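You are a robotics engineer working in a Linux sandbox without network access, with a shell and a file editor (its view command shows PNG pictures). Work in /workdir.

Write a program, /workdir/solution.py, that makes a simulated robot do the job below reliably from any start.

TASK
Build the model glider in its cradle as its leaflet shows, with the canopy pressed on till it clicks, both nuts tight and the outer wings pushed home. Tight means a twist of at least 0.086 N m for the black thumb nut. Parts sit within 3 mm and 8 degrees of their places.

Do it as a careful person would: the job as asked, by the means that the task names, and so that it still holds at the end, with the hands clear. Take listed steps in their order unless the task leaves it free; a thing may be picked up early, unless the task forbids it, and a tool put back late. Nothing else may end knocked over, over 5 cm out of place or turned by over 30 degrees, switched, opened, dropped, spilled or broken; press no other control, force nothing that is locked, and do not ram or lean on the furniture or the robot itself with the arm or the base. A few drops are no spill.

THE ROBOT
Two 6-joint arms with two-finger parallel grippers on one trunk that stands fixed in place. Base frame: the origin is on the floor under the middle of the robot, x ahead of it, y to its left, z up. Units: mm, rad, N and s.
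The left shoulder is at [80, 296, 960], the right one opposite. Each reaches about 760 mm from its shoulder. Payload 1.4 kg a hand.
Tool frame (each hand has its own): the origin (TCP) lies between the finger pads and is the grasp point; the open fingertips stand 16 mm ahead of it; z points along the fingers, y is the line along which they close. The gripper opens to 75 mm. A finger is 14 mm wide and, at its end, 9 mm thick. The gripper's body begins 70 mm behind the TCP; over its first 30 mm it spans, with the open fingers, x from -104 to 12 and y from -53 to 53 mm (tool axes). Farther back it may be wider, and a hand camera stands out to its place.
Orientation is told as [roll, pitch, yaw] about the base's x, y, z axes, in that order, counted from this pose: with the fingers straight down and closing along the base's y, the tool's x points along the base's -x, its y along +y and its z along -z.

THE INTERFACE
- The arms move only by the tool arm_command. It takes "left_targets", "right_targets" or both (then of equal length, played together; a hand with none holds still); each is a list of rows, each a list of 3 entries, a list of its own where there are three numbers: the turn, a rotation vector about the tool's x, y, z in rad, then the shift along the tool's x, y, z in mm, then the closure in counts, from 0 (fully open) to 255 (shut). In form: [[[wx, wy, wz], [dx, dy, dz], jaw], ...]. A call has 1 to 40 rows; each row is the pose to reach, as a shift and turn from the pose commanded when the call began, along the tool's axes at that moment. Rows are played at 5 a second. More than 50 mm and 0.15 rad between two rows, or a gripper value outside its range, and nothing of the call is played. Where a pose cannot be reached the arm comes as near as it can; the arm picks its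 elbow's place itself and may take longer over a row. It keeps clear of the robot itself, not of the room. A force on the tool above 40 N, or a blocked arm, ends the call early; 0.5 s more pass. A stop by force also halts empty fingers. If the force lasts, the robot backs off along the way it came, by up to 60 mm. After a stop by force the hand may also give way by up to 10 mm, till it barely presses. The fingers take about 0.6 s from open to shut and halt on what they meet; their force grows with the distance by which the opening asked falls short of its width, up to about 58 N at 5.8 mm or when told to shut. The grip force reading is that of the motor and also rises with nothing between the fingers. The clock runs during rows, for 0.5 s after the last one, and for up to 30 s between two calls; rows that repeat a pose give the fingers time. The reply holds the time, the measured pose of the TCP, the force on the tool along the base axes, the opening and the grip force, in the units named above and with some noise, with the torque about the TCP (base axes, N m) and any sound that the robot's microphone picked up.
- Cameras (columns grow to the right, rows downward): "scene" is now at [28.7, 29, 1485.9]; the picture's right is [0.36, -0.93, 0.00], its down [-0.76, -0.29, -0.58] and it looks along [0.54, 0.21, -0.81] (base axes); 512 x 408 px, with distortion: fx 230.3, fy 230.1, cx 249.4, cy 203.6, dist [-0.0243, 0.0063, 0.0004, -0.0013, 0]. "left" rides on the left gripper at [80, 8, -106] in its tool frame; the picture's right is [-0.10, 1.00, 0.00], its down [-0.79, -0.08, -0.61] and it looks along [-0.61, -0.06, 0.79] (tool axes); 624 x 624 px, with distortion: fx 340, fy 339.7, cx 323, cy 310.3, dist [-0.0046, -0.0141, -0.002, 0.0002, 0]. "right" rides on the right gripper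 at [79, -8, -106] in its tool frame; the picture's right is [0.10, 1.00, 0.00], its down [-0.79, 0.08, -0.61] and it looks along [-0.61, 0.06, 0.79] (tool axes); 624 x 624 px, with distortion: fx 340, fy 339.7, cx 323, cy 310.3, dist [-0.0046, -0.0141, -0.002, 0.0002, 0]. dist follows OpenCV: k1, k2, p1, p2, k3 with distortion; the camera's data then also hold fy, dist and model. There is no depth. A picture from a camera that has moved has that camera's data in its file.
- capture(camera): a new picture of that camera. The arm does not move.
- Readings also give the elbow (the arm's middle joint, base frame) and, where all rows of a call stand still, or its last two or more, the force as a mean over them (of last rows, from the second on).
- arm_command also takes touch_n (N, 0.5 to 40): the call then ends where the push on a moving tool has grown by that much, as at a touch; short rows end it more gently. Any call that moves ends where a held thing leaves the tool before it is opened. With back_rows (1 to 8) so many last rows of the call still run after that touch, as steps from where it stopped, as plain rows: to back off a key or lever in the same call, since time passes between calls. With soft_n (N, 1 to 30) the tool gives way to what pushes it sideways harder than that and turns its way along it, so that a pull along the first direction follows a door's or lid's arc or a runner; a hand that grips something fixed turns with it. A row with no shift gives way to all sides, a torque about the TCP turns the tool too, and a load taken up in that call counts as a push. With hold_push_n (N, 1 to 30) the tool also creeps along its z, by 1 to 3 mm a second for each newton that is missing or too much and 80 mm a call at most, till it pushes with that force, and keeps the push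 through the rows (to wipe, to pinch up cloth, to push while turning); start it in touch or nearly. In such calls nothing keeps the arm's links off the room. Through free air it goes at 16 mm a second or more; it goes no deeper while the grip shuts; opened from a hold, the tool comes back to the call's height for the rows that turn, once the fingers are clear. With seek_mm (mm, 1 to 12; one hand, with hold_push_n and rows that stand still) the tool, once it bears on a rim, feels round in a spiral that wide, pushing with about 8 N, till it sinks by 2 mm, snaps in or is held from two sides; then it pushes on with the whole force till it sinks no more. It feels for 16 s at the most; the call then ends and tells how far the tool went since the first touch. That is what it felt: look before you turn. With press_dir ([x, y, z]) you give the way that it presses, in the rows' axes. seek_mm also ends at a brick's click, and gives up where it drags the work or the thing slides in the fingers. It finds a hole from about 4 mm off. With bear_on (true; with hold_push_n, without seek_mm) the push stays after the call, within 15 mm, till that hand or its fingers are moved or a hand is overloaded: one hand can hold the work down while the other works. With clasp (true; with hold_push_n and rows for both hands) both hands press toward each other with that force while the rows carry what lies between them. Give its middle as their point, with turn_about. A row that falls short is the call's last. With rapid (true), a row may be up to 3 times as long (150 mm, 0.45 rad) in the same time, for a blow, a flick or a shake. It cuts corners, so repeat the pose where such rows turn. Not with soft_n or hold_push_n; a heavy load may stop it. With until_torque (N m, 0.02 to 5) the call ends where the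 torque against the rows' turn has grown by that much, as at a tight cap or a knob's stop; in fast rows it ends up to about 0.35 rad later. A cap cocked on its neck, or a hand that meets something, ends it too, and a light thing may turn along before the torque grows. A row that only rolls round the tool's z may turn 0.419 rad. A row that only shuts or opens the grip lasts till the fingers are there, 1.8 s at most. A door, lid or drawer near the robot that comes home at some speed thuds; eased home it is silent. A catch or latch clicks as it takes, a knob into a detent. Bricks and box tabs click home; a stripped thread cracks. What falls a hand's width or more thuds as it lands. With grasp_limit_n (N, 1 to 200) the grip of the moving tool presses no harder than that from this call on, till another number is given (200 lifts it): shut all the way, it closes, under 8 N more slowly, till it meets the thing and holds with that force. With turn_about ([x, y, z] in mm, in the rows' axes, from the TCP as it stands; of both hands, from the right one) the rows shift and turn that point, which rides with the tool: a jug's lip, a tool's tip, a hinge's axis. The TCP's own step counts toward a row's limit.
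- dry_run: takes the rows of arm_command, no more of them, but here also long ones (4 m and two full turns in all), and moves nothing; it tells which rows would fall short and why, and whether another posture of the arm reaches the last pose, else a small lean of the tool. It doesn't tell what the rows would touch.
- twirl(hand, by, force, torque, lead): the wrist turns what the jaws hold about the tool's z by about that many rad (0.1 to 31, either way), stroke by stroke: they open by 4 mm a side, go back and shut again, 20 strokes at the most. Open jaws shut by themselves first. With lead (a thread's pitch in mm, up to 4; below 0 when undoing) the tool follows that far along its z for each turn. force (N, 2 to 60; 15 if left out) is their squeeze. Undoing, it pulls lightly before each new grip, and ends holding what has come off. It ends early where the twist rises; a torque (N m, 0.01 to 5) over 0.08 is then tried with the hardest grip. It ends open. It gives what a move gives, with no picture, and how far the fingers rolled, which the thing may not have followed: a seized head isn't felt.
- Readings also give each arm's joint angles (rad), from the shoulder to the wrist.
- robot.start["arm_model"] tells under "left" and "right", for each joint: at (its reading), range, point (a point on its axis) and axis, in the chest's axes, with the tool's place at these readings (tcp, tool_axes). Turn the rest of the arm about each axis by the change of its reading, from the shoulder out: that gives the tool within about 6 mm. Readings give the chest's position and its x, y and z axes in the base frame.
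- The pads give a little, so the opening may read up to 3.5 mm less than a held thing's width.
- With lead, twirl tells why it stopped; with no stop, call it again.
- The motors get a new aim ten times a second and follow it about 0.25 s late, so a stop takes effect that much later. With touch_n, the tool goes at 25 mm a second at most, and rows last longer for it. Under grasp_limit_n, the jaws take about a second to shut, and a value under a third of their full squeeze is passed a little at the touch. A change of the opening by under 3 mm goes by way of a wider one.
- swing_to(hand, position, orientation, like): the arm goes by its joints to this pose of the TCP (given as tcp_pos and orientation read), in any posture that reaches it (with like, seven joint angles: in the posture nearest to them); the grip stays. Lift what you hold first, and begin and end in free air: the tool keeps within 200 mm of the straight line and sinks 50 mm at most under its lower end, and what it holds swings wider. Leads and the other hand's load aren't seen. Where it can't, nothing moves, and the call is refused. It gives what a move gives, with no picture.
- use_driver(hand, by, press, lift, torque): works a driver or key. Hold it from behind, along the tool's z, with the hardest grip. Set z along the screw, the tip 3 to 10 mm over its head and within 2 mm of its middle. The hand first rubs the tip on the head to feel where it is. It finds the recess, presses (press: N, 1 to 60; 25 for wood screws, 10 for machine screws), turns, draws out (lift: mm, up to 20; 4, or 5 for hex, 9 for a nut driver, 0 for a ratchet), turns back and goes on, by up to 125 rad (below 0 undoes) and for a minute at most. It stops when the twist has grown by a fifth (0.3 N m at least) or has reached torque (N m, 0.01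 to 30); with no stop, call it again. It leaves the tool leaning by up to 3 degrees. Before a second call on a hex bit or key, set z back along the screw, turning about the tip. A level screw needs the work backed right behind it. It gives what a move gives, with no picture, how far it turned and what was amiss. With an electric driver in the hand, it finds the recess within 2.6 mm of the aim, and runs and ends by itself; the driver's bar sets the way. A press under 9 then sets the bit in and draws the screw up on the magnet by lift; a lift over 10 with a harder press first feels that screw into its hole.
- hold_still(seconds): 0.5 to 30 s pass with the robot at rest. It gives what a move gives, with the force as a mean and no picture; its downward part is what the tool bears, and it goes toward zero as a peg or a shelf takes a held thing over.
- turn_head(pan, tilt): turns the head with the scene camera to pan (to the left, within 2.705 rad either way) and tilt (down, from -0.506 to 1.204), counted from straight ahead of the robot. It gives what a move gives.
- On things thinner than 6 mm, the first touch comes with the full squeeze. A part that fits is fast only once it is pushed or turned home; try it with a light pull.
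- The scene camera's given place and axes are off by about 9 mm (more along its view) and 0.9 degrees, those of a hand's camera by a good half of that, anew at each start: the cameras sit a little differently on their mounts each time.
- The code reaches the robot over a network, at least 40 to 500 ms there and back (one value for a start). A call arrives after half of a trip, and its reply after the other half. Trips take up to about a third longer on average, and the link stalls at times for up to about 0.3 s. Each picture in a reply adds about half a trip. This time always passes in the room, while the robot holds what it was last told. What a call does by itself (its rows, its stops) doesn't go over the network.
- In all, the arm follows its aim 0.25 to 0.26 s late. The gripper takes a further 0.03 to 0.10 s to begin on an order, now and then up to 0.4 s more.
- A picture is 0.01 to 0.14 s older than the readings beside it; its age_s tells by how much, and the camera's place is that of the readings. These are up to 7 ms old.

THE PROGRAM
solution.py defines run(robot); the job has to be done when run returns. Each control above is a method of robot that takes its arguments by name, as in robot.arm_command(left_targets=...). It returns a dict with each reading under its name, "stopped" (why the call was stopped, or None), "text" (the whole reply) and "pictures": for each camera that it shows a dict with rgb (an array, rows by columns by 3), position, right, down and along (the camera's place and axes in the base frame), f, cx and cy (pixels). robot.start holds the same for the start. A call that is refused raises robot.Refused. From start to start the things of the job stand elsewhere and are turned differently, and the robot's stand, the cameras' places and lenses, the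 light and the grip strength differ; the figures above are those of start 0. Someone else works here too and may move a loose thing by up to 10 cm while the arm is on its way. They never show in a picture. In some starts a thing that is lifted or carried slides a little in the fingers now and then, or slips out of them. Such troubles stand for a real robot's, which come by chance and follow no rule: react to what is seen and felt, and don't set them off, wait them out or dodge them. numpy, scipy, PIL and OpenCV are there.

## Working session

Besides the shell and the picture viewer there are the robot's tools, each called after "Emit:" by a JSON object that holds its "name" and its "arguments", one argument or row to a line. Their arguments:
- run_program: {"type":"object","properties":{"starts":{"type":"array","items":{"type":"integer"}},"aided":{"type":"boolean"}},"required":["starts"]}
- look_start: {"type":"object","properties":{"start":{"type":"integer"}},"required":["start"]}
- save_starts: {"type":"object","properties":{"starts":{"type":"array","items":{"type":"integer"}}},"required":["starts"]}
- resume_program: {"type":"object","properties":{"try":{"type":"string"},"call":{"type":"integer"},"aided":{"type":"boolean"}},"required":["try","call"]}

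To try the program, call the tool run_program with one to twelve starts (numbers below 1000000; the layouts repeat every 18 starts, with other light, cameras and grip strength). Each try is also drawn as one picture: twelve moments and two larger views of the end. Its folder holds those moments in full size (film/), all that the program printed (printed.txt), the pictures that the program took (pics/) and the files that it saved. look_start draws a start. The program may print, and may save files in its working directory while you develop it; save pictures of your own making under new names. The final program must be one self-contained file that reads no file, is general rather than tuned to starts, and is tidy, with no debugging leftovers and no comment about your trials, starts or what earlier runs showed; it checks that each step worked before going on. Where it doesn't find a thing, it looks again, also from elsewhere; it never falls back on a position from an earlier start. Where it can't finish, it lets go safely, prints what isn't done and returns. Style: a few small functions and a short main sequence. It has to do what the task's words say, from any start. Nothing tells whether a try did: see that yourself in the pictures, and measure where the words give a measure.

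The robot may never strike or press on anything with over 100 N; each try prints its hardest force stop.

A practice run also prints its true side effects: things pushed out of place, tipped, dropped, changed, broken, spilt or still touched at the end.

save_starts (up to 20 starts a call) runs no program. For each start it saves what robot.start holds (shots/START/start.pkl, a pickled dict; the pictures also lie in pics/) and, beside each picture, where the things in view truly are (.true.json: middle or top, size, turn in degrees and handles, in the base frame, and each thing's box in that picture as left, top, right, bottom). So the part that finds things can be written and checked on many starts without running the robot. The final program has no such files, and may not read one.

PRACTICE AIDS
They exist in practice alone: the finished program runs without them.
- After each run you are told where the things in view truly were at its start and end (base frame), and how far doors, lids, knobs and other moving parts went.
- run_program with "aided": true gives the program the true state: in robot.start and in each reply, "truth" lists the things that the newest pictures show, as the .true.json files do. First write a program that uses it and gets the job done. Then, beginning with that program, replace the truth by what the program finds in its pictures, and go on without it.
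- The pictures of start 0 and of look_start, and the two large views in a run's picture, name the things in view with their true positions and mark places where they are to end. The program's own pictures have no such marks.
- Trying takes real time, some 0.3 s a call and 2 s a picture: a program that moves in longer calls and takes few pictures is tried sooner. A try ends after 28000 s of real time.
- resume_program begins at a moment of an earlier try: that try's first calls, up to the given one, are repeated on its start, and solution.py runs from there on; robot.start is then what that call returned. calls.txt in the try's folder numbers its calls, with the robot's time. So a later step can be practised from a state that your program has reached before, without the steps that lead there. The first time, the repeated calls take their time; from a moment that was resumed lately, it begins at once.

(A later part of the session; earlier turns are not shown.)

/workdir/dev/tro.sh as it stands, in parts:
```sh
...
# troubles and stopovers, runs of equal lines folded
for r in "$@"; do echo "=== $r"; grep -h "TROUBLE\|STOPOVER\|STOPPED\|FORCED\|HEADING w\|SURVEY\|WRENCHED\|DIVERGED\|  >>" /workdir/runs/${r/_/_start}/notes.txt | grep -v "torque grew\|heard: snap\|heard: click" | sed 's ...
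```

Emit:
{"name": "run_program", "arguments": {
  "starts": [162,163,164,165,166,167,168,169,170,171,172,173],
  "aided": true
}}

```text
start 162: the program ran to its end; ended at 2316 s after 1025 calls; force stops 0; side effects: none; picture: runs/032_start162/film.png
truly, at the start (base frame, mm): white fuselage middle [506.0, -175.0, 783.0], turned -95.0 degrees; yellow flight battery middle [510.0, 197.0, 752.0], turned 170.0 degrees; white wing centre middle [520.0, -14.0, 763.0], turned -93.0 degrees; orange tailplane middle [607.0, -18.0, 761.0], turned -93.0 degrees; grey motor pod middle [452.0, 191.0, 769.0], turned 91.0 degrees; blue fin middle [640.0, 196.0, 782.0], turned -75.0 degrees; red outer wing middle [388.0, -23.0, 763.0], turned -91.0 degrees; green outer wing middle [377.0, 286.0, 763.0], turned -92.0 degrees; blue canopy middle [401.0, 446.0, 751.0], turned 16.0 degrees; black thumb nut middle [469.0, 450.0, 745.0], turned 14.0 degrees; black thumb nut middle [508.0, 415.0, 745.0], turned -89.0 degrees; green wing's holder middle [377.0, 274.0, 749.0], turned -92.0 degrees; wing jig middle [439.0, 730.0, 763.0], turned -90.0 degrees; fuselage holder middle [512.0, -175.0, 756.0], turned -95.0 degrees
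truly, at the end (base frame, mm): white fuselage middle [519.0, 130.0, 797.0], turned -90.0 degrees; white wing centre middle [490.0, 130.0, 821.0], turned -90.0 degrees; orange tailplane middle [643.0, 130.0, 805.0], turned -91.0 degrees; grey motor pod middle [480.0, 350.0, 754.0], turned -74.0 degrees; blue fin middle [687.0, 130.0, 824.0], turned -90.0 degrees; red outer wing middle [491.0, 1.0, 829.0], turned -90.0 degrees; green outer wing middle [489.0, 259.0, 829.0], turned -90.0 degrees; blue canopy middle [410.0, 130.0, 811.0], turned -90.0 degrees; black thumb nut middle [480.0, 130.0, 831.0], turned 161.0 degrees; wing jig middle [439.0, 730.0, 763.0], turned -90.0 degrees; green wing's holder middle [377.0, 274.0, 749.0], turned -92.0 degrees
1025 END t=2735 cpu=263

start 163: the program ran to its end; ended at 2470 s after 1123 calls; force stops 0; side effects: none; picture: runs/032_start163/film.png
truly, at the start (base frame, mm): white fuselage middle [521.0, -233.0, 783.0], turned -92.0 degrees; brass nose weight middle [381.0, 431.0, 752.0], turned -156.0 degrees; yellow flight battery middle [353.0, 62.0, 752.0], turned -23.0 degrees; white wing centre middle [497.0, -81.0, 763.0], turned -99.0 degrees; orange tailplane middle [583.0, -95.0, 761.0], turned -99.0 degrees; grey motor pod middle [496.0, 217.0, 769.0], turned 54.0 degrees; blue fin middle [633.0, 153.0, 782.0], turned -82.0 degrees; red outer wing middle [353.0, -82.0, 763.0], turned -96.0 degrees; green outer wing middle [369.0, 188.0, 763.0], turned -64.0 degrees; blue canopy middle [476.0, 383.0, 751.0], turned 47.0 degrees; black thumb nut middle [620.0, 378.0, 745.0], turned -77.0 degrees; black thumb nut middle [587.0, 294.0, 745.0], turned -72.0 degrees; red wing's holder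 middle [354.0, -70.0, 749.0], turned -96.0 degrees; wing jig middle [439.0, 680.0, 763.0], turned -90.0 degrees; tailplane holder middle [541.0, -88.0, 749.0], turned -99.0 degrees; green wing's holder middle [374.0, 177.0, 749.0], turned -64.0 degrees
truly, at the end (base frame, mm): white fuselage middle [519.0, 80.0, 797.0], turned -90.0 degrees; white wing centre middle [490.0, 80.0, 821.0], turned -91.0 degrees; orange tailplane middle [643.0, 80.0, 805.0], turned -91.0 degrees; grey motor pod middle [474.0, 218.0, 754.0], turned -67.0 degrees; blue fin middle [687.0, 80.0, 825.0], turned -90.0 degrees; red outer wing middle [489.0, -49.0, 829.0], turned -91.0 degrees; green outer wing middle [492.0, 209.0, 829.0], turned -91.0 degrees; blue canopy middle [410.0, 80.0, 811.0], turned -89.0 degrees; black thumb nut middle [480.0, 80.0, 831.0], turned 16.0 degrees; wing jig middle [439.0, 680.0, 763.0], turned -90.0 degrees
1123 END t=3191 cpu=302

start 164: the program ran to its end; ended at 5949 s after 1828 calls; force stops 0; side effects: none; picture: runs/032_start164/film.png
truly, at the start (base frame, mm): white fuselage middle [477.0, -384.0, 783.0], turned -86.0 degrees; brass nose weight middle [514.0, 49.0, 752.0], turned -68.0 degrees; yellow flight battery middle [487.0, 6.0, 752.0], turned 106.0 degrees; white wing centre middle [484.0, -225.0, 763.0], turned -87.0 degrees; orange tailplane middle [571.0, -220.0, 761.0], turned -87.0 degrees; grey motor pod middle [635.0, 181.0, 769.0], turned -80.0 degrees; blue fin middle [607.0, -6.0, 782.0], turned -87.0 degrees; red outer wing middle [366.0, -213.0, 763.0], turned -92.0 degrees; green outer wing middle [382.0, 115.0, 763.0], turned -83.0 degrees; blue canopy middle [500.0, 163.0, 751.0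], turned -80.0 degrees; black thumb nut middle [507.0, 241.0, 745.0], turned 150.0 degrees; black thumb nut middle [573.0, 133.0, 745.0], turned -84.0 degrees; red wing's holder middle [367.0, -201.0, 749.0], turned -92.0 degrees; wing jig middle [439.0, 530.0, 763.0], turned -90.0 degrees; tailplane holder middle [529.0, -222.0, 749.0], turned -87.0 degrees; fuselage holder middle [484.0, -383.0, 756.0], turned -86.0 degrees
truly, at the end (base frame, mm): white fuselage middle [518.0, -70.0, 797.0], turned -90.0 degrees; brass nose weight middle [419.0, 40.0, 747.0], turned -82.0 degrees; white wing centre middle [490.0, -70.0, 821.0], turned -90.0 degrees; orange tailplane middle [642.0, -70.0, 805.0], turned -89.0 degrees; grey motor pod middle [641.0, 189.0, 756.0], turned -28.0 degrees; blue fin middle [686.0, -70.0, 824.0], turned -90.0 degrees; red outer wing middle [489.0, -199.0, 829.0], turned -90.0 degrees; green outer wing middle [490.0, 59.0, 829.0], turned -90.0 degrees; blue canopy middle [409.0, -70.0, 811.0], turned -90.0 degrees; black thumb nut middle [635.0, -70.0, 818.0], turned 137.0 degrees; black thumb nut middle [479.0, -70.0, 831.0], turned -153.0 degrees; wing jig middle [439.0, 530.0, 763.0], turned -90.0 degrees; fuselage holder middle [484.0, -383.0, 756.0], turned -86.0 degrees; brass joiner tube middle [577.0, 530.0, 762.0], turned -90.0 degrees; red wing's holder middle [367.0, -201.0, 749.0], turned -92.0 degrees
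1828 END t=7111 cpu=2222

start 165: the program ran to its end; ended at 3943 s after 1742 calls; force stops 0; side effects: none; picture: runs/032_start165/film.png
truly, at the start (base frame, mm): white fuselage middle [564.0, -285.0, 783.0], turned -85.0 degrees; brass nose weight middle [570.0, 287.0, 752.0], turned -75.0 degrees; yellow flight battery middle [556.0, 382.0, 752.0], turned 107.0 degrees; white wing centre middle [519.0, -110.0, 763.0], turned -117.0 degrees; orange tailplane middle [597.0, -149.0, 761.0], turned -117.0 degrees; grey motor pod middle [463.0, 328.0, 769.0], turned -110.0 degrees; blue fin middle [578.0, 112.0, 782.0], turned -60.0 degrees; red outer wing middle [396.0, -117.0, 763.0], turned -105.0 degrees; green outer wing middle [385.0, 185.0, 763.0], turned -113.0 degrees; blue canopy middle [384.0, 375.0, 751.0], turned 171.0 degrees; black thumb nut middle [670.0, 344.0, 745.0], turned -67.0 degrees; wing jig middle [439.0, 630.0, 763.0], turned -90.0 degrees; fuselage holder middle [571.0, -284.0, 756.0], turned -85.0 degrees; green wing's holder middle [380.0, 174.0, 749.0], turned -113.0 degrees; brass joiner tube middle [577.0, 630.0, 762.0], turned -90.0 degrees; red wing's holder middle [399.0, -105.0, 749.0], turned -105.0 degrees
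truly, at the end (base frame, mm): white fuselage middle [518.0, 30.0, 797.0], turned -90.0 degrees; brass nose weight middle [392.0, 31.0, 798.0], turned -99.0 degrees; yellow flight battery middle [426.0, 31.0, 798.0], turned 90.0 degrees; white wing centre middle [489.0, 30.0, 821.0], turned -90.0 degrees; orange tailplane middle [643.0, 30.0, 805.0], turned -90.0 degrees; grey motor pod middle [537.0, 30.0, 831.0], turned -88.0 degrees; blue fin middle [686.0, 31.0, 824.0], turned -89.0 degrees; red outer wing middle [488.0, -99.0, 829.0], turned -91.0 degrees; green outer wing middle [430.0, 166.0, 755.0], turned -115.0 degrees; blue canopy middle [383.0, 352.0, 751.0], turned -6.0 degrees; black thumb nut middle [479.0, 30.0, 831.0], turned -171.0 degrees; black thumb nut middle [635.0, 30.0, 813.0], turned -42.0 degrees; wing jig middle [439.0, 630.0, 763.0], turned -90.0 degrees
1742 END t=5329 cpu=331

start 166: the program ran to its end; ended at 1952 s after 978 calls; force stops 0; side effects: none; picture: runs/032_start166/film.png
truly, at the start (base frame, mm): white fuselage middle [439.0, -266.0, 783.0], turned -92.0 degrees; brass nose weight middle [564.0, 231.0, 752.0], turned -52.0 degrees; yellow flight battery middle [383.0, 397.0, 752.0], turned 66.0 degrees; white wing centre middle [451.0, -117.0, 763.0], turned -99.0 degrees; orange tailplane middle [537.0, -130.0, 761.0], turned -99.0 degrees; grey motor pod middle [440.0, 160.0, 769.0], turned 23.0 degrees; blue fin middle [577.0, 93.0, 782.0], turned -82.0 degrees; red outer wing middle [345.0, -84.0, 763.0], turned -97.0 degrees; green outer wing middle [326.0, 223.0, 763.0], turned -101.0 degrees; blue canopy middle [568.0, 313.0, 751.0], turned 32.0 degrees; black thumb nut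 middle [346.0, 344.0, 745.0], turned 130.0 degrees; black thumb nut middle [472.0, -16.0, 745.0], turned 15.0 degrees; green wing's holder middle [324.0, 212.0, 749.0], turned -101.0 degrees; red wing's holder middle [346.0, -72.0, 749.0], turned -97.0 degrees; fuselage holder middle [446.0, -266.0, 756.0], turned -92.0 degrees; tailplane holder middle [495.0, -123.0, 749.0], turned -99.0 degrees
truly, at the end (base frame, mm): white fuselage middle [469.0, 30.0, 797.0], turned -90.0 degrees; white wing centre middle [441.0, 30.0, 821.0], turned -91.0 degrees; orange tailplane middle [593.0, 31.0, 805.0], turned -91.0 degrees; grey motor pod middle [489.0, 30.0, 831.0], turned -90.0 degrees; blue fin middle [638.0, 30.0, 824.0], turned -90.0 degrees; red outer wing middle [439.0, -99.0, 829.0], turned -91.0 degrees; green outer wing middle [441.0, 160.0, 829.0], turned -91.0 degrees; blue canopy middle [360.0, 30.0, 811.0], turned -90.0 degrees; black thumb nut middle [587.0, 30.0, 813.0], turned 26.0 degrees; black thumb nut middle [431.0, 30.0, 831.0], turned 38.0 degrees; wing jig middle [389.0, 630.0, 763.0], turned -90.0 degrees; brass joiner tube middle [527.0, 630.0, 762.0], turned -90.0 degrees; green wing's holder middle [324.0, 212.0, 749.0], turned -101.0 degrees; spruce spar middle [550.0, 630.0, 761.0], turned -90.0 degrees; spruce spar middle [573.0, 630.0, 761.0], turned -90.0 degrees; fuselage holder middle [446.0, -266.0, 756.0], turned -92.0 degrees
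978 END t=2446 cpu=262

start 167: the program ran to its end; ended at 3271 s after 1233 calls; force stops 0; side effects: none; picture: runs/032_start167/film.png
truly, at the start (base frame, mm): white fuselage middle [490.0, -227.0, 783.0], turned -96.0 degrees; brass nose weight middle [348.0, 143.0, 752.0], turned 5.0 degrees; yellow flight battery middle [425.0, 400.0, 752.0], turned 14.0 degrees; white wing centre middle [454.0, -93.0, 763.0], turned -56.0 degrees; orange tailplane middle [527.0, -45.0, 761.0], turned -56.0 degrees; grey motor pod middle [481.0, 202.0, 769.0], turned -57.0 degrees; blue fin middle [571.0, 156.0, 782.0], turned -92.0 degrees; red outer wing middle [301.0, -63.0, 763.0], turned -94.0 degrees; green outer wing middle [376.0, 262.0, 763.0], turned -87.0 degrees; blue canopy middle [558.0, 455.0, 751.0], turned 113.0 degrees; black thumb nut middle [590.0, 389.0, 745.0], turned 4.0 degrees; black thumb nut middle [513.0, 348.0, 745.0], turned -96.0 degrees; red wing's holder middle [302.0, -51.0, 749.0], turned -94.0 degrees; tailplane holder middle [492.0, -68.0, 749.0], turned -56.0 degrees; wing jig middle [389.0, 680.0, 763.0], turned -90.0 degrees; green wing's holder middle [377.0, 250.0, 749.0], turned -87.0 degrees
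truly, at the end (base frame, mm): white fuselage middle [468.0, 80.0, 797.0], turned -90.0 degrees; white wing centre middle [439.0, 80.0, 821.0], turned -90.0 degrees; orange tailplane middle [592.0, 80.0, 805.0], turned -91.0 degrees; grey motor pod middle [459.0, 220.0, 754.0], turned 178.0 degrees; blue fin middle [636.0, 80.0, 825.0], turned -90.0 degrees; red outer wing middle [438.0, -49.0, 829.0], turned -91.0 degrees; green outer wing middle [440.0, 210.0, 829.0], turned -90.0 degrees; blue canopy middle [359.0, 80.0, 811.0], turned -90.0 degrees; black thumb nut middle [430.0, 80.0, 831.0], turned 145.0 degrees; wing jig middle [389.0, 680.0, 763.0], turned -90.0 degrees; green wing's holder middle [377.0, 250.0, 749.0], turned -87.0 degrees; brass joiner tube middle [527.0, 680.0, 762.0], turned -90.0 degrees; spruce spar middle [550.0, 680.0, 761.0], turned -90.0 degrees
1233 END t=4627 cpu=1093

start 168: the program ran to its end; ended at 1915 s after 940 calls; force stops 0; side effects: none; picture: runs/032_start168/film.png
truly, at the start (base frame, mm): white fuselage middle [582.0, -177.0, 783.0], turned -91.0 degrees; brass nose weight middle [281.0, 402.0, 752.0], turned -111.0 degrees; yellow flight battery middle [413.0, 336.0, 752.0], turned 61.0 degrees; white wing centre middle [472.0, -1.0, 763.0], turned -111.0 degrees; orange tailplane middle [553.0, -33.0, 761.0], turned -111.0 degrees; grey motor pod middle [397.0, 186.0, 769.0], turned 86.0 degrees; blue fin middle [502.0, 211.0, 782.0], turned -102.0 degrees; red outer wing middle [314.0, -14.0, 763.0], turned -90.0 degrees; green outer wing middle [306.0, 240.0, 763.0], turned -84.0 degrees; blue canopy middle [600.0, 487.0, 751.0], turned 67.0 degrees; black thumb nut middle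 [359.0, 454.0, 745.0], turned 9.0 degrees; black thumb nut middle [473.0, 400.0, 745.0], turned -61.0 degrees; green wing's holder middle [307.0, 228.0, 749.0], turned -84.0 degrees; red wing's holder middle [314.0, -2.0, 749.0], turned -90.0 degrees; fin holder middle [501.0, 252.0, 750.0], turned -102.0 degrees; tailplane holder middle [514.0, -17.0, 749.0], turned -111.0 degrees
truly, at the end (base frame, mm): white fuselage middle [468.0, 130.0, 797.0], turned -90.0 degrees; white wing centre middle [439.0, 130.0, 821.0], turned -90.0 degrees; orange tailplane middle [592.0, 131.0, 805.0], turned -91.0 degrees; grey motor pod middle [411.0, 263.0, 754.0], turned -70.0 degrees; blue fin middle [636.0, 130.0, 824.0], turned -90.0 degrees; red outer wing middle [438.0, 1.0, 829.0], turned -90.0 degrees; green outer wing middle [439.0, 259.0, 829.0], turned -90.0 degrees; blue canopy middle [359.0, 130.0, 811.0], turned -90.0 degrees; black thumb nut middle [429.0, 130.0, 831.0], turned -104.0 degrees; wing jig middle [389.0, 730.0, 763.0], turned -90.0 degrees; green wing's holder middle [308.0, 228.0, 749.0], turned -85.0 degrees; brass joiner tube middle [527.0, 730.0, 762.0], turned -90.0 degrees
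940 END t=2423 cpu=269

start 169: the program ran to its end; ended at 3211 s after 1624 calls; force stops 0; side effects: none; picture: runs/032_start169/film.png
truly, at the start (base frame, mm): white fuselage middle [530.0, -273.0, 783.0], turned -88.0 degrees; brass nose weight middle [467.0, 200.0, 752.0], turned -144.0 degrees; yellow flight battery middle [565.0, 270.0, 752.0], turned -83.0 degrees; white wing centre middle [488.0, -71.0, 763.0], turned -86.0 degrees; orange tailplane middle [575.0, -64.0, 761.0], turned -86.0 degrees; grey motor pod middle [363.0, 54.0, 769.0], turned 100.0 degrees; blue fin middle [569.0, 123.0, 782.0], turned -64.0 degrees; red outer wing middle [383.0, -107.0, 763.0], turned -101.0 degrees; green outer wing middle [397.0, 214.0, 763.0], turned -97.0 degrees; blue canopy middle [492.0, 361.0, 751.0], turned -93.0 degrees; black thumb nut middle [644.0, 223.0, 745.0], turned -58.0 degrees; black thumb nut middle [654.0, 266.0, 745.0], turned -106.0 degrees; red wing's holder middle [386.0, -95.0, 749.0], turned -101.0 degrees; wing jig middle [439.0, 630.0, 763.0], turned -90.0 degrees; tailplane holder middle [533.0, -67.0, 749.0], turned -86.0 degrees; fuselage holder middle [537.0, -272.0, 756.0], turned -88.0 degrees
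truly, at the end (base frame, mm): white fuselage middle [519.0, 30.0, 797.0], turned -90.0 degrees; brass nose weight middle [393.0, 31.0, 798.0], turned -135.0 degrees; yellow flight battery middle [427.0, 31.0, 798.0], turned -90.0 degrees; white wing centre middle [491.0, 30.0, 821.0], turned -91.0 degrees; orange tailplane middle [644.0, 30.0, 805.0], turned -90.0 degrees; grey motor pod middle [511.0, -146.0, 754.0], turned -61.0 degrees; blue fin middle [688.0, 30.0, 824.0], turned -90.0 degrees; red outer wing middle [489.0, -99.0, 829.0], turned -91.0 degrees; green outer wing middle [491.0, 159.0, 829.0], turned -91.0 degrees; blue canopy middle [485.0, 315.0, 751.0], turned 92.0 degrees; black thumb nut middle [637.0, 30.0, 813.0], turned -88.0 degrees; black thumb nut middle [481.0, 30.0, 831.0], turned 174.0 degrees; wing jig middle [439.0, 630.0, 763.0], turned -90.0 degrees
1624 END t=4412 cpu=315

start 170: the program ran to its end; ended at 2586 s after 1107 calls; force stops 0; side effects: none; picture: runs/032_start170/film.png
truly, at the start (base frame, mm): white fuselage middle [602.0, -283.0, 783.0], turned -88.0 degrees; brass nose weight middle [516.0, 85.0, 752.0], turned -114.0 degrees; yellow flight battery middle [338.0, 64.0, 752.0], turned 100.0 degrees; white wing centre middle [480.0, -95.0, 763.0], turned -76.0 degrees; orange tailplane middle [564.0, -74.0, 761.0], turned -76.0 degrees; grey motor pod middle [639.0, 360.0, 769.0], turned -106.0 degrees; blue fin middle [495.0, 177.0, 782.0], turned -86.0 degrees; red outer wing middle [377.0, -146.0, 763.0], turned -92.0 degrees; green outer wing middle [367.0, 182.0, 763.0], turned -79.0 degrees; blue canopy middle [421.0, 355.0, 751.0], turned -53.0 degrees; black thumb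 nut middle [566.0, 371.0, 745.0], turned -112.0 degrees; black thumb nut middle [563.0, 138.0, 745.0], turned -69.0 degrees; red wing's holder middle [377.0, -134.0, 749.0], turned -92.0 degrees; tailplane holder middle [524.0, -84.0, 749.0], turned -76.0 degrees; wing jig middle [439.0, 630.0, 763.0], turned -90.0 degrees; green wing's holder middle [370.0, 170.0, 749.0], turned -79.0 degrees
truly, at the end (base frame, mm): white fuselage middle [519.0, 30.0, 797.0], turned -90.0 degrees; white wing centre middle [491.0, 30.0, 821.0], turned -90.0 degrees; orange tailplane middle [644.0, 29.0, 805.0], turned -90.0 degrees; grey motor pod middle [539.0, 30.0, 831.0], turned -90.0 degrees; blue fin middle [688.0, 30.0, 824.0], turned -90.0 degrees; red outer wing middle [491.0, -99.0, 829.0], turned -90.0 degrees; green outer wing middle [490.0, 159.0, 829.0], turned -90.0 degrees; blue canopy middle [410.0, 30.0, 811.0], turned -89.0 degrees; black thumb nut middle [637.0, 30.0, 813.0], turned -151.0 degrees; black thumb nut middle [481.0, 30.0, 831.0], turned -97.0 degrees; wing jig middle [439.0, 630.0, 763.0], turned -90.0 degrees
1107 END t=3226 cpu=210

start 171: the program ran to its end; ended at 3929 s after 1213 calls; force stops 0; side effects: none; picture: runs/032_start171/film.png
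truly, at the start (base frame, mm): white fuselage middle [433.0, -316.0, 783.0], turned -90.0 degrees; brass nose weight middle [403.0, 164.0, 752.0], turned 33.0 degrees; yellow flight battery middle [501.0, 342.0, 752.0], turned 93.0 degrees; white wing centre middle [468.0, -125.0, 763.0], turned -123.0 degrees; orange tailplane middle [541.0, -173.0, 761.0], turned -123.0 degrees; grey motor pod middle [471.0, 113.0, 769.0], turned -136.0 degrees; blue fin middle [571.0, 53.0, 782.0], turned -96.0 degrees; red outer wing middle [329.0, -185.0, 763.0], turned -104.0 degrees; green outer wing middle [330.0, 137.0, 763.0], turned -90.0 degrees; blue canopy middle [381.0, 315.0, 751.0], turned 13.0 degrees; black thumb nut middle [399.0, 224.0, 745.0], turned 129.0 degrees; black thumb nut middle [439.0, 210.0, 745.0], turned -55.0 degrees; green wing's holder middle [330.0, 125.0, 749.0], turned -90.0 degrees; red wing's holder middle [332.0, -173.0, 749.0], turned -104.0 degrees; tailplane holder middle [506.0, -150.0, 749.0], turned -123.0 degrees; fuselage holder middle [440.0, -316.0, 756.0], turned -90.0 degrees
truly, at the end (base frame, mm): white fuselage middle [469.0, -20.0, 797.0], turned -90.0 degrees; white wing centre middle [441.0, -20.0, 821.0], turned -89.0 degrees; orange tailplane middle [594.0, -19.0, 805.0], turned -91.0 degrees; grey motor pod middle [487.0, 94.0, 768.0], turned -148.0 degrees; blue fin middle [638.0, -19.0, 825.0], turned -90.0 degrees; red outer wing middle [442.0, -149.0, 829.0], turned -90.0 degrees; green outer wing middle [439.0, 109.0, 829.0], turned -89.0 degrees; blue canopy middle [360.0, -20.0, 811.0], turned -90.0 degrees; black thumb nut middle [587.0, -20.0, 813.0], turned 161.0 degrees; black thumb nut middle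 [431.0, -20.0, 831.0], turned -161.0 degrees; wing jig middle [389.0, 580.0, 763.0], turned -90.0 degrees; fuselage holder middle [440.0, -316.0, 756.0], turned -90.0 degrees; brass joiner tube middle [527.0, 580.0, 762.0], turned -90.0 degrees; spruce spar middle [550.0, 580.0, 761.0], turned -90.0 degrees; spruce spar middle [573.0, 580.0, 761.0], turned -90.0 degrees
1213 END t=5490 cpu=1686

start 172: the program ran to its end; ended at 1845 s after 851 calls; force stops 0; side effects: none; picture: runs/032_start172/film.png
truly, at the start (base frame, mm): white fuselage middle [563.0, -136.0, 783.0], turned -90.0 degrees; brass nose weight middle [350.0, 182.0, 752.0], turned -104.0 degrees; yellow flight battery middle [490.0, 267.0, 752.0], turned 39.0 degrees; white wing centre middle [433.0, 0.0, 763.0], turned -73.0 degrees; orange tailplane middle [516.0, 25.0, 761.0], turned -73.0 degrees; grey motor pod middle [434.0, 190.0, 769.0], turned 109.0 degrees; blue fin middle [559.0, 215.0, 782.0], turned -90.0 degrees; red outer wing middle [318.0, 13.0, 763.0], turned -82.0 degrees; green outer wing middle [358.0, 332.0, 763.0], turned -123.0 degrees; blue canopy middle [597.0, 490.0, 751.0], turned 101.0 degrees; black thumb nut middle [515.0, 428.0, 745.0], turned 10.0 degrees; black thumb nut middle [544.0, 365.0, 745.0], turned 65.0 degrees; red wing's holder middle [317.0, 25.0, 749.0], turned -82.0 degrees; green wing's holder middle [351.0, 322.0, 749.0], turned -123.0 degrees; tailplane holder middle [476.0, 13.0, 749.0], turned -73.0 degrees; fin holder middle [550.0, 255.0, 750.0], turned -90.0 degrees
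truly, at the end (base frame, mm): white fuselage middle [469.0, 130.0, 797.0], turned -90.0 degrees; white wing centre middle [441.0, 130.0, 821.0], turned -90.0 degrees; orange tailplane middle [593.0, 131.0, 805.0], turned -91.0 degrees; grey motor pod middle [489.0, 130.0, 831.0], turned -90.0 degrees; blue fin middle [638.0, 130.0, 824.0], turned -90.0 degrees; red outer wing middle [441.0, 1.0, 829.0], turned -90.0 degrees; green outer wing middle [442.0, 259.0, 829.0], turned -90.0 degrees; blue canopy middle [360.0, 130.0, 811.0], turned -90.0 degrees; black thumb nut middle [431.0, 130.0, 831.0], turned -103.0 degrees; black thumb nut middle [587.0, 130.0, 813.0], turned 30.0 degrees; green wing's holder middle [351.0, 322.0, 749.0], turned -123.0 degrees; wing jig middle [389.0, 730.0, 763.0], turned -90.0 degrees; brass joiner tube middle [527.0, 730.0, 762.0], turned -90.0 degrees
851 END t=2138 cpu=173

start 173: the program ran to its end; ended at 2612 s after 1199 calls; force stops 1, the hardest at 40 N; side effects: none; picture: runs/032_start173/film.png
truly, at the start (base frame, mm): white fuselage middle [454.0, -323.0, 783.0], turned -88.0 degrees; brass nose weight middle [265.0, 281.0, 752.0], turned 110.0 degrees; yellow flight battery middle [394.0, 262.0, 752.0], turned -137.0 degrees; white wing centre middle [453.0, -125.0, 763.0], turned -115.0 degrees; orange tailplane middle [532.0, -162.0, 761.0], turned -115.0 degrees; grey motor pod middle [426.0, 87.0, 769.0], turned -52.0 degrees; blue fin middle [584.0, 58.0, 782.0], turned -80.0 degrees; red outer wing middle [309.0, -164.0, 763.0], turned -92.0 degrees; green outer wing middle [332.0, 129.0, 763.0], turned -88.0 degrees; blue canopy middle [466.0, 193.0, 751.0], turned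 -107.0 degrees; black thumb nut middle [449.0, 276.0, 745.0], turned -68.0 degrees; black thumb nut middle [499.0, 256.0, 745.0], turned -125.0 degrees; red wing's holder middle [309.0, -152.0, 749.0], turned -92.0 degrees; green wing's holder middle [332.0, 117.0, 749.0], turned -88.0 degrees; tailplane holder middle [494.0, -144.0, 749.0], turned -115.0 degrees; fuselage holder middle [460.0, -322.0, 756.0], turned -88.0 degrees
truly, at the end (base frame, mm): white fuselage middle [469.0, -20.0, 798.0], turned -90.0 degrees; white wing centre middle [441.0, -20.0, 821.0], turned -90.0 degrees; orange tailplane middle [594.0, -20.0, 805.0], turned -89.0 degrees; grey motor pod middle [537.0, 37.0, 764.0], turned -88.0 degrees; blue fin middle [638.0, -20.0, 825.0], turned -90.0 degrees; red outer wing middle [442.0, -149.0, 829.0], turned -90.0 degrees; green outer wing middle [379.0, 112.0, 755.0], turned -91.0 degrees; blue canopy middle [360.0, -20.0, 811.0], turned -90.0 degrees; black thumb nut middle [587.0, -20.0, 813.0], turned -180.0 degrees; black thumb nut middle [431.0, -20.0, 831.0], turned 140.0 degrees; wing jig middle [389.0, 580.0, 763.0], turned -90.0 degrees; brass joiner tube middle [527.0, 580.0, 762.0], turned -90.0 degrees; spruce spar middle [550.0, 580.0, 761.0], turned -90.0 degrees; fuselage holder middle [460.0, -322.0, 756.0], turned -88.0 degrees; spruce spar middle [573.0, 580.0, 761.0], turned -90.0 degrees; stick holder middle [575.0, 580.0, 751.0], turned -90.0 degrees
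1199 END t=3503 cpu=523
```

```bash
cd /workdir; cat dev/tro.sh; for s in 162 163 164 165 166 167; do echo "== $s"; grep -E "TROUBLE|SKIP|STOPPED|PINNED|STOPOVER|Traceback|SURVEY|Error" runs/032_start$s/notes.txt | sed 's/ !!//; s/TROUBLE/T/; s/neither arm can bring the/NOPLAN/; s/to its seat//' | cut -c1-90 | head -45 | tr '\n' '|'; echo; done
```

```text
#!/bin/bash
# troubles and stopovers, runs of equal lines folded
for r in "$@"; do echo "=== $r"; grep -h "TROUBLE\|STOPOVER\|STOPPED\|FORCED\|HEADING w\|SURVEY\|WRENCHED\|DIVERGED\|  >>" /workdir/runs/${r/_/_start}/notes.txt | grep -v "torque grew\|heard: snap\|heard: click" | sed 's/ !!//; s/TROUBLE/T/; s/STOPOVER/SO/; s/wing centre/centre/g; s/neither arm can bring the .* to its seat/NOPLAN/; s/something is in the way of the/BLOCKED/' | awk '{k=$0; sub(/^[0-9]+ /,"",k); if(k!=p) printf "%s | ", substr($0,1,90); p=k} END{print ""}'; done
== 162
0 SKIP forced ['pod*', 'tail nut']|54 SURVEY fusela 1.00 batter 1.07 weight 0.99|54 STOPOVER pod left 1.1 [463.1 333.2 740.0 0.0 0.0 1.6]|82 STOPOVER fin left 1.4 [597.9 258.8 760.0 0.0 0.0 0.3]|116 STOPOVER tailplane None 0.0 [5.7 8.2 0.4 0.0 0.0 1.0]|173 T fuselage the cradle does not show in its place|205 T fuselage the fuselage does not sit in the fingers as it should|377 STOPOVER tailplane None 0.0 [-24.4 -4.1 -1.5 0.0 0.0 -0.1]|627 SKIP DROPPING tail nut|629 T tail nut forced drop|631 SURVEY |636 PINNED tail nut 2 [458.5 404.1 745.9] [-0.01 0.01 1.00] nominal|861 SKIP TIPPING|881 T pod the pod lies elsewhere|881 T pod NOPLAN pod |883 SURVEY |888 PINNED pod 2 [468.8 337.6 751.1] [0.52 -0.84 0.14] nominal|888 T pod NOPLAN pod |890 SURVEY |895 PINNED pod 2 [469.2 337.5 750.2] [0.52 -0.84 0.14] |895 T pod NOPLAN pod |897 SURVEY |902 PINNED pod 2 [469.3 337.6 750.7] [0.52 -0.84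 0.14] nominal|902 T pod NOPLAN pod |904 SURVEY |909 PINNED pod 2 [469.2 337.9 750.3] [0.52 -0.84 0.14] |909 T pod NOPLAN pod |911 SURVEY |916 PINNED pod 2 [469.3 337.6 750.4] [0.52 -0.84 0.15] |916 T pod NOPLAN pod |916 STOPPED pod NOPLAN pod |
== 163
0 SKIP forced ['pod*', 'tailplane']|53 SURVEY batter 0.88 weight 0.99 fin 1.08 pod 1.06|53 STOPOVER battery left 0.9 [430.6 340.0 740.0 0.0 0.0 0.0]|81 STOPOVER canopy left 2.3 [531.1 399.1 740.0 0.0 0.0 1.6]|107 STOPOVER pod left 1.1 [509.5 215.7 740.0 0.0 0.0 1.6]|133 STOPOVER fin left 1.3 [630.8 175.1 760.0 0.0 0.0 0.1]|317 SKIP DROPPING tailplane|319 T tailplane forced drop|321 SURVEY |322 T tailplane what looked like the tailplane is not|324 SURVEY tailpl 1.05|329 PINNED tailplane 2 [610.8 -72.8 758.9] [-0.00 -0.01 1.00] nominal|894 T fin the fin does not go in|962 SKIP TIPPING|982 T pod the pod lies elsewhere|982 T pod NOPLAN pod |984 SURVEY |989 PINNED pod 2 [507.8 219.6 749.9] [0.52 -0.84 0.15] |989 T pod NOPLAN pod |991 SURVEY |996 PINNED pod 2 [508.2 219.9 749.4] [0.53 -0.84 0.14] |996 T pod NOPLAN pod |998 SURVEY |1003 PINNED pod 2 [508.1 219.6 749.8] [0.53 -0.84 0.15] |1003 T pod NOPLAN pod |1005 SURVEY |1010 PINNED pod 2 [507.8 219.4 750.9] [0.51 -0.85 0.15] nominal|1010 T pod NOPLAN pod |1012 SURVEY |1017 PINNED pod 2 [508.1 219.5 749.5] [0.53 -0.84 0.15] |1017 T pod NOPLAN pod |1017 STOPPED pod NOPLAN pod |
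== 164
0 SKIP forced ['pod*', 'weight']|50 SURVEY fusela 1.02 batter 1.01 weight 1.05 canopy 1.07 fin 1.07 red wi 1.04|50 STOPOVER fin left 1.6 [586.2 81.2 760.0 0.0 0.0 0.1]|176 SKIP DROPPING weight|178 T weight forced drop|254 SURVEY weight 0.81|263 PINNED weight 1 [418.3 50.6 752.3] [-0.15 -0.12 0.98] |263 STOPOVER weight left 6.1 [491.2 78.8 740.0 0.0 0.0 -1.0]|275 T weight the fingers missed the weight|358 SURVEY weight 0.79|361 PINNED weight 2 [385.2 -86.5 760.0] [-0.04 -1.00 0.04] nominal|361 T weight NOPLAN weight |446 SURVEY weight 0.81|453 PINNED weight 2 [416.4 47.7 745.7] [0.00 -1.00 -0.02] nominal|453 T weight NOPLAN weight |533 SURVEY weight 0.78|534 T weight what looked like the weight is not|584 SURVEY weight 0.86|587 PINNED weight 2 [413.8 48.3 748.1] [0.00 -0.99 -0.11] |587 T weight NOPLAN weight |668 SURVEY weight 0.76|671 PINNED weight 2 [419.5 51.1 743.3] [-0.05 -0.02 1.00] |671 T weight NOPLAN weight |671 STOPPED weight NOPLAN weight |1044 T tail nut the tail nut is not on its stud|1126 SURVEY tail n 0.84|1135 T tail nut what looked like the tail nut is not|1183 SURVEY tail n 0.88|1192 T tail nut what looked like the tail nut is not|1266 SURVEY tail n 0.77|1275 T tail nut what looked like the tail nut is not|1347 SURVEY tail n 0.77|1356 T tail nut what looked like the tail nut is not|1432 SURVEY tail n 0.72|1432 T tail nut the tail nut could not be found|1432 STOPPED tail nut the tail nut could not be found|1473 SKIP TIPPING|1499 T pod the pod is not where it was|1575 SURVEY pod 0.75|1584 T pod what looked like the pod is not|1660 SURVEY pod 0.72|1660 T pod the pod could not be found|1660 STOPPED pod the pod could not be found|
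== 165
0 SKIP forced ['canopy', 'green wing']|58 SURVEY batter 1.07 fin 1.03|58 STOPOVER fin left 1.3 [537.3 176.2 760.0 0.0 0.0 0.5]|91 STOPOVER tailplane None 0.0 [-0.0 0.0 1.1 0.0 0.0 -0.6]|247 SKIP DROPPING canopy|249 T canopy forced drop|251 SURVEY |256 PINNED canopy 2 [401.1 354.8 763.4] [-0.04 0.06 1.00] |345 T canopy the canopy does not go in|448 T canopy the canopy does not go in|555 T canopy the canopy does not go in|659 T canopy the canopy does not go in|762 T canopy the canopy does not go in|860 T canopy the canopy does not go in|860 STOPPED canopy the canopy does not go in|1615 SKIP DROPPING green wing|1617 T green wing forced drop|1619 SURVEY green  1.07|1624 PINNED green wing 2 [437.9 169.9 754.1] [-0.40 -0.02 0.91] nominal|1624 T green wing NOPLAN green wing |1633 SURVEY |1638 PINNED green wing 2 [437.6 169.6 754.3] [-0.40 -0.02 0.91] nominal|1638 T green wing NOPLAN green wing |1647 SURVEY |1652 PINNED green wing 2 [437.3 169.6 754.3] [-0.40 -0.02 0.91] nominal|1652 T green wing NOPLAN green wing |1661 SURVEY |1666 PINNED green wing 2 [437.3 169.7 754.4] [-0.40 -0.02 0.91] nominal|1666 T green wing NOPLAN green wing |1675 SURVEY |1680 PINNED green wing 2 [437.3 169.4 754.3] [-0.40 -0.02 0.91] nominal|1680 T green wing NOPLAN green wing |1689 SURVEY |1694 PINNED green wing 2 [437.3 169.5 754.1] [-0.40 -0.02 0.91] nominal|1694 T green wing NOPLAN green wing |1694 STOPPED green wing NOPLAN green wing |
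== 166
0 SKIP forced ['weight', 'red wing']|56 SURVEY batter 0.97 fin 1.04 pod 1.08 red wi 1.10|56 STOPOVER wing nut left 4.7 [459.4 266.8 740.0 0.0 0.0 2.9]|82 STOPOVER pod left 1.3 [436.8 164.3 740.0 0.0 0.0 0.8]|112 STOPOVER fin left 1.2 [568.3 170.3 760.0 0.0 0.0 0.1]|236 SKIP DROPPING weight|238 T weight forced drop|240 SURVEY weight 0.97|245 PINNED weight 2 [538.4 192.1 738.8] [0.01 -1.00 -0.02] |245 T weight NOPLAN weight |247 SURVEY weight 0.99|252 PINNED weight 2 [535.6 194.6 746.1] [0.02 -1.00 -0.06] nominal|252 T weight NOPLAN weight |254 SURVEY weight 1.02|259 PINNED weight 2 [535.6 195.1 746.7] [0.03 -1.00 -0.06] nominal|259 T weight NOPLAN weight |261 SURVEY weight 0.97|266 PINNED weight 2 [535.6 194.4 746.7] [0.03 -1.00 -0.05] nominal|266 T weight NOPLAN weight |268 SURVEY weight 0.96|273 PINNED weight 2 [536.8 193.6 743.6] [0.03 -1.00 -0.05] |273 T weight NOPLAN weight |279 SURVEY weight 1.03|284 PINNED weight 2 [536.0 193.8 744.9] [0.04 -1.00 -0.04] nominal|284 T weight NOPLAN weight |284 STOPPED weight NOPLAN weight |884 SKIP DROPPING red wing|886 T red wing forced drop|888 SURVEY |893 PINNED red wing 2 [389.1 -85.6 763.5] [-0.06 -0.00 1.00] nominal|
== 167
0 SKIP forced ['pod', 'red wing']|55 SURVEY fusela 1.09 weight 1.07 canopy 0.98 fin 0.98 pod 1.03|55 STOPOVER fin left 1.1 [580.4 234.2 760.0 0.0 0.0 -0.0]|92 STOPOVER tailplane None 0.0 [0.0 -0.0 1.2 0.0 -0.0 -0.4]|229 STOPOVER canopy left 2.6 [442.8 415.9 740.0 0.0 0.0 1.6]|359 T wing centre there is no room to take the wing centre that way|642 T tail nut the tail nut lies elsewhere|868 SKIP DROPPING pod|870 T pod forced drop|880 SURVEY pod 0.96|885 PINNED pod 2 [477.9 220.1 747.5] [0.54 -0.83 0.13] nominal|885 T pod NOPLAN pod |919 SURVEY pod 1.00|926 PINNED pod 2 [478.0 217.9 750.5] [0.61 -0.78 0.15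] |926 T pod NOPLAN pod |962 SURVEY |969 PINNED pod 2 [477.9 218.8 750.5] [0.61 -0.79 0.07] |969 T pod NOPLAN pod |1003 SURVEY pod 1.08|1010 PINNED pod 2 [478.8 218.5 749.8] [0.61 -0.78 0.14] |1010 T pod NOPLAN pod |1044 SURVEY pod 1.08|1051 PINNED pod 2 [478.6 218.5 749.9] [0.60 -0.80 0.07] |1051 T pod NOPLAN pod |1085 SURVEY pod 1.04|1092 PINNED pod 2 [478.4 218.5 749.9] [0.59 -0.80 0.09] |1092 T pod NOPLAN pod |1092 STOPPED pod NOPLAN pod |1175 SKIP DROPPING red wing|1177 T red wing forced drop|1180 SURVEY |1185 PINNED red wing 2 [331.1 -71.3 762.0] [-0.02 0.01 1.00] nominal|
```

```bash
cd /workdir; for s in 168 169 170 171 172 173; do echo "== $s"; grep -E "TROUBLE|SKIP|STOPPED|PINNED|STOPOVER|Traceback|SURVEY|Error" runs/032_start$s/notes.txt | sed 's/ !!//; s/TROUBLE/T/; s/neither arm can bring the/NOPLAN/; s/to its seat//' | cut -c1-90 | head -45 | tr '\n' '|'; echo; done
```

```text
== 168
0 SKIP forced ['pod*', 'wing nut']|51 SURVEY batter 1.06 weight 1.09 tailpl 1.09|51 STOPOVER pod left 2.7 [411.9 229.3 740.0 0.0 0.0 0.8]|80 STOPOVER tailplane None 0.0 [0.0 0.0 0.9 0.0 -0.0 -0.6]|227 STOPOVER canopy left 3.1 [415.1 351.9 740.0 0.0 0.0 1.6]|408 SKIP DROPPING wing nut|410 T wing nut forced drop|412 SURVEY |417 PINNED wing nut 2 [482.0 324.4 744.3] [0.00 0.02 1.00] nominal|755 SKIP TIPPING|776 T pod the pod lies elsewhere|776 T pod NOPLAN pod |778 SURVEY |783 PINNED pod 2 [419.2 247.4 750.0] [0.53 -0.83 0.16] |783 T pod NOPLAN pod |785 SURVEY |790 PINNED pod 2 [419.2 248.3 749.8] [0.53 -0.83 0.16] |790 T pod NOPLAN pod |792 SURVEY |797 PINNED pod 2 [418.8 247.9 750.2] [0.53 -0.83 0.16] |797 T pod NOPLAN pod |799 SURVEY |804 PINNED pod 2 [418.4 247.9 748.8] [0.53 -0.83 0.17] |804 T pod NOPLAN pod |806 SURVEY |811 PINNED pod 2 [419.4 246.5 749.9] [0.53 -0.83 0.16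] |811 T pod NOPLAN pod |811 STOPPED pod NOPLAN pod |829 T green wing the wing centre does not show in its place|
== 169
0 SKIP forced ['pod*', 'canopy']|53 SURVEY fusela 0.99 batter 0.98|53 STOPOVER pod right 1.4 [541.8 -187.5 740.0 0.0 0.0 1.6]|81 STOPOVER fin left 1.2 [527.4 198.5 760.0 0.0 0.0 0.5]|252 SKIP DROPPING canopy|254 T canopy forced drop|256 SURVEY |261 PINNED canopy 2 [492.0 322.0 747.4] [-0.07 -0.17 0.98] |261 T canopy NOPLAN canopy |263 SURVEY |270 PINNED canopy 2 [490.6 325.8 759.8] [-0.20 0.01 0.98] |358 T canopy the canopy does not go in|464 T canopy the canopy does not go in|566 T canopy the canopy does not go in|662 T canopy the canopy does not go in|766 T canopy the canopy does not go in|766 STOPPED canopy the canopy does not go in|1408 SKIP TIPPING|1431 T pod the pod lies elsewhere|1439 T pod the fingers missed the pod|1445 SURVEY pod 1.09|1450 PINNED pod 2 [518.8 -140.4 748.8] [0.51 -0.85 0.14] |1450 T pod NOPLAN pod |1452 SURVEY pod 1.06|1457 PINNED pod 2 [519.4 -140.4 748.5] [0.52 -0.85 0.14] |1457 T pod NOPLAN pod |1459 SURVEY pod 1.01|1464 PINNED pod 2 [519.4 -140.9 748.0] [0.52 -0.84 0.14] |1464 T pod NOPLAN pod |1466 SURVEY pod 1.05|1471 PINNED pod 2 [519.5 -141.2 747.8] [0.51 -0.85 0.14] |1471 T pod NOPLAN pod |1473 SURVEY pod 1.02|1478 PINNED pod 2 [519.3 -140.5 747.9] [0.51 -0.85 0.15] |1478 T pod NOPLAN pod |1478 STOPPED pod NOPLAN pod |
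== 170
0 SKIP forced ['wing centre']|54 SURVEY batter 0.98 weight 1.08 canopy 0.99 wing n 1.09 pod 0.95|54 STOPOVER tailplane None 0.0 [-9.3 3.7 1.0 0.0 -0.0 -0.4]|264 T tailplane the tailplane has slid in the fingers|329 T wing centre there is no room to take the wing centre that way|344 SKIP DROPPING wing centre|346 T wing centre forced drop|348 SURVEY |353 PINNED wing centre 2 [494.6 -68.6 760.5] [0.00 0.07 1.00] |398 T wing nut the wing nut lies elsewhere|712 T tail nut the right hand has caught on something|937 T pod the pod lies elsewhere|
== 171
0 SKIP forced ['pod*', 'battery']|61 SURVEY fin 0.98|61 STOPOVER fin left 1.3 [576.4 141.2 760.0 0.0 0.0 -0.1]|148 SKIP DROPPING battery|150 T battery forced drop|154 SURVEY |161 PINNED battery 2 [514.6 183.3 748.2] [0.04 -0.03 1.00] |739 SKIP TIPPING|760 T pod the pod lies elsewhere|760 STOPOVER pod left 2.9 [479.9 197.5 747.7 -0.9 -1.2 0.6]|771 T pod the fingers missed the pod|777 SURVEY |786 PINNED pod 2 [491.0 97.4 750.4] [0.51 -0.85 0.15] nominal|786 STOPOVER pod left 3.2 [479.9 197.5 747.7 -0.9 -1.2 0.6]|797 T pod the fingers missed the pod|803 SURVEY |810 PINNED pod 2 [497.4 97.8 749.4] [0.58 -0.80 0.13] |810 STOPOVER pod left 4.4 [479.9 197.5 747.7 -0.9 -1.2 0.6]|825 T pod the pod does not sit in the fingers as it should|905 SURVEY pod 0.85|914 PINNED pod 1 [509.6 97.7 752.0] [-0.91 -0.08 0.41] |920 T pod the pod is not where it was|990 SURVEY pod 0.85|999 T pod what looked like the pod is not|1075 SURVEY pod 0.80|1080 PINNED pod 2 [491.1 120.9 755.4] [-0.05 -0.08 1.00] |1080 STOPOVER pod left 2.4 [450.5 204.7 740.0 0.0 0.0 0.8]|1092 T pod the fingers missed the pod|1092 STOPPED pod the fingers missed the pod|
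== 172
0 SKIP forced ['tailplane']|49 SURVEY batter 1.03 canopy 1.02 red wi 1.06|49 STOPOVER canopy left 2.3 [420.1 470.5 740.0 0.0 0.0 -1.6]|74 STOPOVER pod left 2.8 [396.3 248.0 740.0 0.0 0.0 0.8]|147 T battery the battery lies elsewhere|153 T battery the battery is not where it was|155 SURVEY batter 1.03|285 SKIP DROPPING tailplane|287 T tailplane forced drop|289 SURVEY |294 PINNED tailplane 2 [515.9 44.4 759.5] [-0.00 -0.01 1.00] nominal|
== 173
0 SKIP forced ['pod*', 'green wing']|67 SURVEY batter 1.09 weight 0.98 fin 0.97 pod 0.99|67 STOPOVER pod left 2.9 [478.1 115.3 747.5 0.9 -1.2 -0.6]|78 T pod the left arm was stopped: stopped in row 1 (left hand): the force on the tool pas|84 STOPOVER pod left 2.9 [478.1 115.3 747.5 0.9 -1.2 -0.6]|90 T pod the pod is not where it was|162 SURVEY pod 0.77|171 T pod what looked like the pod is not|171 STOPOVER fin left 1.2 [561.9 137.9 760.0 0.0 0.0 0.2]|760 T tail nut the left hand has caught on something|910 T fin the fin does not go in|1049 SURVEY pod 0.72|1049 T pod the pod could not be found|1049 STOPPED pod the pod could not be found|1065 SKIP DROPPING green wing|1067 T green wing forced drop|1069 SURVEY |1074 PINNED green wing 2 [383.4 119.5 754.5] [-0.43 -0.02 0.90] nominal|1074 T green wing NOPLAN green wing |1083 SURVEY |1088 PINNED green wing 2 [383.5 119.2 754.6] [-0.43 -0.02 0.90] nominal|1088 T green wing NOPLAN green wing |1097 SURVEY |1102 PINNED green wing 2 [383.2 119.9 754.3] [-0.43 -0.02 0.90] nominal|1102 T green wing NOPLAN green wing |1111 SURVEY |1116 PINNED green wing 2 [383.0 119.3 754.3] [-0.43 -0.01 0.90] nominal|1116 T green wing NOPLAN green wing |1125 SURVEY |1130 PINNED green wing 2 [383.5 119.9 754.9] [-0.43 -0.02 0.90] nominal|1130 T green wing NOPLAN green wing |1139 SURVEY |1144 PINNED green wing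 2 [383.7 119.5 754.7] [-0.43 -0.02 0.90] nominal|1144 T green wing NOPLAN green wing |1144 STOPPED green wing NOPLAN green wing |
```

```bash
cd /workdir; export OMP_NUM_THREADS=1; grep -n "FIT pod" runs/032_start173/notes.txt | head -8 | cut -c1-140; echo; awk '$1>=1015 && $1<=1046' runs/032_start164/notes.txt | grep -v "outlook\|stir\|poise\|lift" | cut -c1-150 | tail -22; cat dev/near.py | head -12; cat dev/fits.py | head -5
```

```text
30:35 FIT pod q0.79 at [550.7 30.5 747.0] [19.7 -87.1 -74.9] moved [0.0 0.0 0.0] [0.0 0.0 0.0]
49:69 FIT pod q0.67 at [550.6 29.1 746.7] [19.4 -86.4 -74.6] moved [-0.1 -1.5 -0.4] [-0.0 0.8 0.3]
51:72 FIT pod q0.58 at [551.7 30.4 745.8] [20.2 -86.6 -74.7] moved [1.0 1.1 -1.5] [0.3 0.2 0.2]
71:86 FIT pod q0.12 at [553.2 33.5 747.0] [20.2 -87.1 -74.6] moved [1.5 3.2 -0.5] [0.0 -0.1 -0.1]
73:88 FIT pod q0.19 at [552.6 25.3 747.3] [18.5 -86.7 -73.9] moved [1.1 -4.7 0.1] [-1.0 1.2 -0.3]
75:90 FIT pod q0.14 at [549.7 30.3 747.5] [19.6 -87.4 -74.6] moved [-1.9 0.2 -0.1] [-0.3 -0.1 -0.5]
82:98 FIT pod q0.61 at [527.5 57.4 747.9] [-73.3 77.5 -121.2] moved [0.0 0.0 0.0] [0.0 0.0 0.0]
123:163 FIT pod q0.32 at [523.9 57.9 751.7] [-72.0 70.5 -115.1] moved [-1.5 3.5 4.5] [1.8 -3.1 8.1]

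1030 PECK tail nut [2.7 0.7 -0.0] st 1 left 2.1  !!
1032 FIT tail nut q0.57 at [633.3 -61.4 814.7] [0.2 -0.4 -30.1] moved [0.0 -0.0 0.8] [-0.7 -0.6 0.0]
1032 FIT tail nut q0.53 at [633.4 -61.4 814.8] [0.6 0.1 -30.1] moved [0.2 -0.1 0.9] [-0.1 -0.2 0.0]
1032 FIT cradle q0.57 at [453.2 -58.8 740.7] [0.4 0.2 0.1] moved [-0.2 0.3 -0.3] [-0.0 0.1 0.0]
1032 PECK tail nut [0.3 -2.4 -0.0] st 2 left 2.0  !!
1034 FIT tail nut q0.66 at [632.6 -60.7 815.5] [0.0 0.1 -30.1] moved [0.2 -0.2 1.4] [-0.7 -0.3 0.0]
1034 FIT tail nut q0.66 at [632.4 -60.6 815.5] [-0.1 0.4 -30.1] moved [0.1 -0.0 1.4] [-0.7 0.0 0.1]
1034 FIT cradle q0.57 at [453.0 -59.0 740.8] [0.4 0.2 0.1] moved [-0.3 0.1 -0.2] [-0.0 0.0 0.0]
1034 PECK tail nut [-0.3 -1.5 -0.0] st 3 left 2.7  !!
1036 FIT tail nut q0.66 at [632.6 -58.2 814.2] [0.1 -0.6 -30.0] moved [0.2 -0.1 1.4] [-1.0 -0.7 0.0]
1036 FIT tail nut q0.66 at [632.2 -57.8 814.3] [0.1 -0.2 -29.9] moved [-0.1 0.3 1.5] [-0.9 -0.4 0.1]
1036 FIT cradle q0.60 at [453.2 -58.4 740.8] [0.4 0.2 0.1] moved [-0.2 0.7 -0.2] [0.0 0.1 0.0]
1036 PECK tail nut [-0.5 0.4 0.0] st 4 left 1.4  !!
1038 open l z825.4  lag [2.0 0.6 2.7] F [0 0 0] T [0.00 0.00 -0.03] dj [2 6 -22 14 -1 -1] w27.6
1044 FIT cradle q0.72 at [453.5 -61.1 739.5] [0.0 -0.1 -0.0] moved [1.8 -0.1 -0.3] [0.0 -0.1 -0.2]
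1044 FIT fuselage q0.77 at [458.1 -61.0 769.2] [0.2 -0.2 0.0] moved [0.1 0.1 -0.1] [0.1 -0.0 0.0]
1044 FIT tail nut q0.28 at [632.9 -60.8 810.3] [0.2 -0.1 -30.0] moved [-0.1 0.3 -2.2] [-0.0 0.1 0.0]
1044 TROUBLE tail nut the tail nut is not on its stud !!
1045 FIT cradle q0.71 at [453.5 -61.1 739.5] [0.0 -0.1 0.0] moved [1.7 0.0 -0.3] [0.0 -0.1 -0.2]
1045 FIT fuselage q0.76 at [458.1 -61.0 769.2] [0.2 -0.2 0.1] moved [0.1 0.1 -0.1] [0.1 -0.0 0.0]
1045 FIT tail nut q0.19 at [633.1 -61.0 807.4] [0.2 -0.1 0.1] moved [0.1 -0.2 0.4] [0.1 0.0 -0.0]
1045 SEATED? tail nut 0.00 [0.0 0.0 -0.0 0.0 0.0 0.0] !!
"""near.py size n RUN:FROM-TO:name ...: the closest pictures of a thing, cropped about its true place"""
import sys; sys.path.insert(0,'/workdir/dev')
import p1,cv2,numpy as np,pickle,glob
from geo import save
L=p1.L;ims=[];mm,n=int(sys.argv[1]),int(sys.argv[2])
def shots(run):
    D=pickle.load(open('/workdir/runs/'+run+'/log.pkl','rb'))
    P={int(f.split('/')[-1].split('_')[0]):f for f in glob.glob('/workdir/runs/'+run+'/pics/*.png')}
    S=[l for l in D['log'] if l['pics']];return zip(S,[P[k] for k in sorted(P) if k>0][-len(S):])
for spec in sys.argv[3:]:
    run,at,name=spec.split(':');a,b=map(int,at.split('-'));out=[]
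    for l,f in shots(run.replace('_','_start')):
"""fits.py size RUN:AT[-AT][:name] ... : overlays of the fits made in runs; size<0 shows whole pictures"""
import sys,pickle,glob,cv2,numpy as np
sys.path.insert(0,'/workdir/dev')
from geo import save
import logs
```

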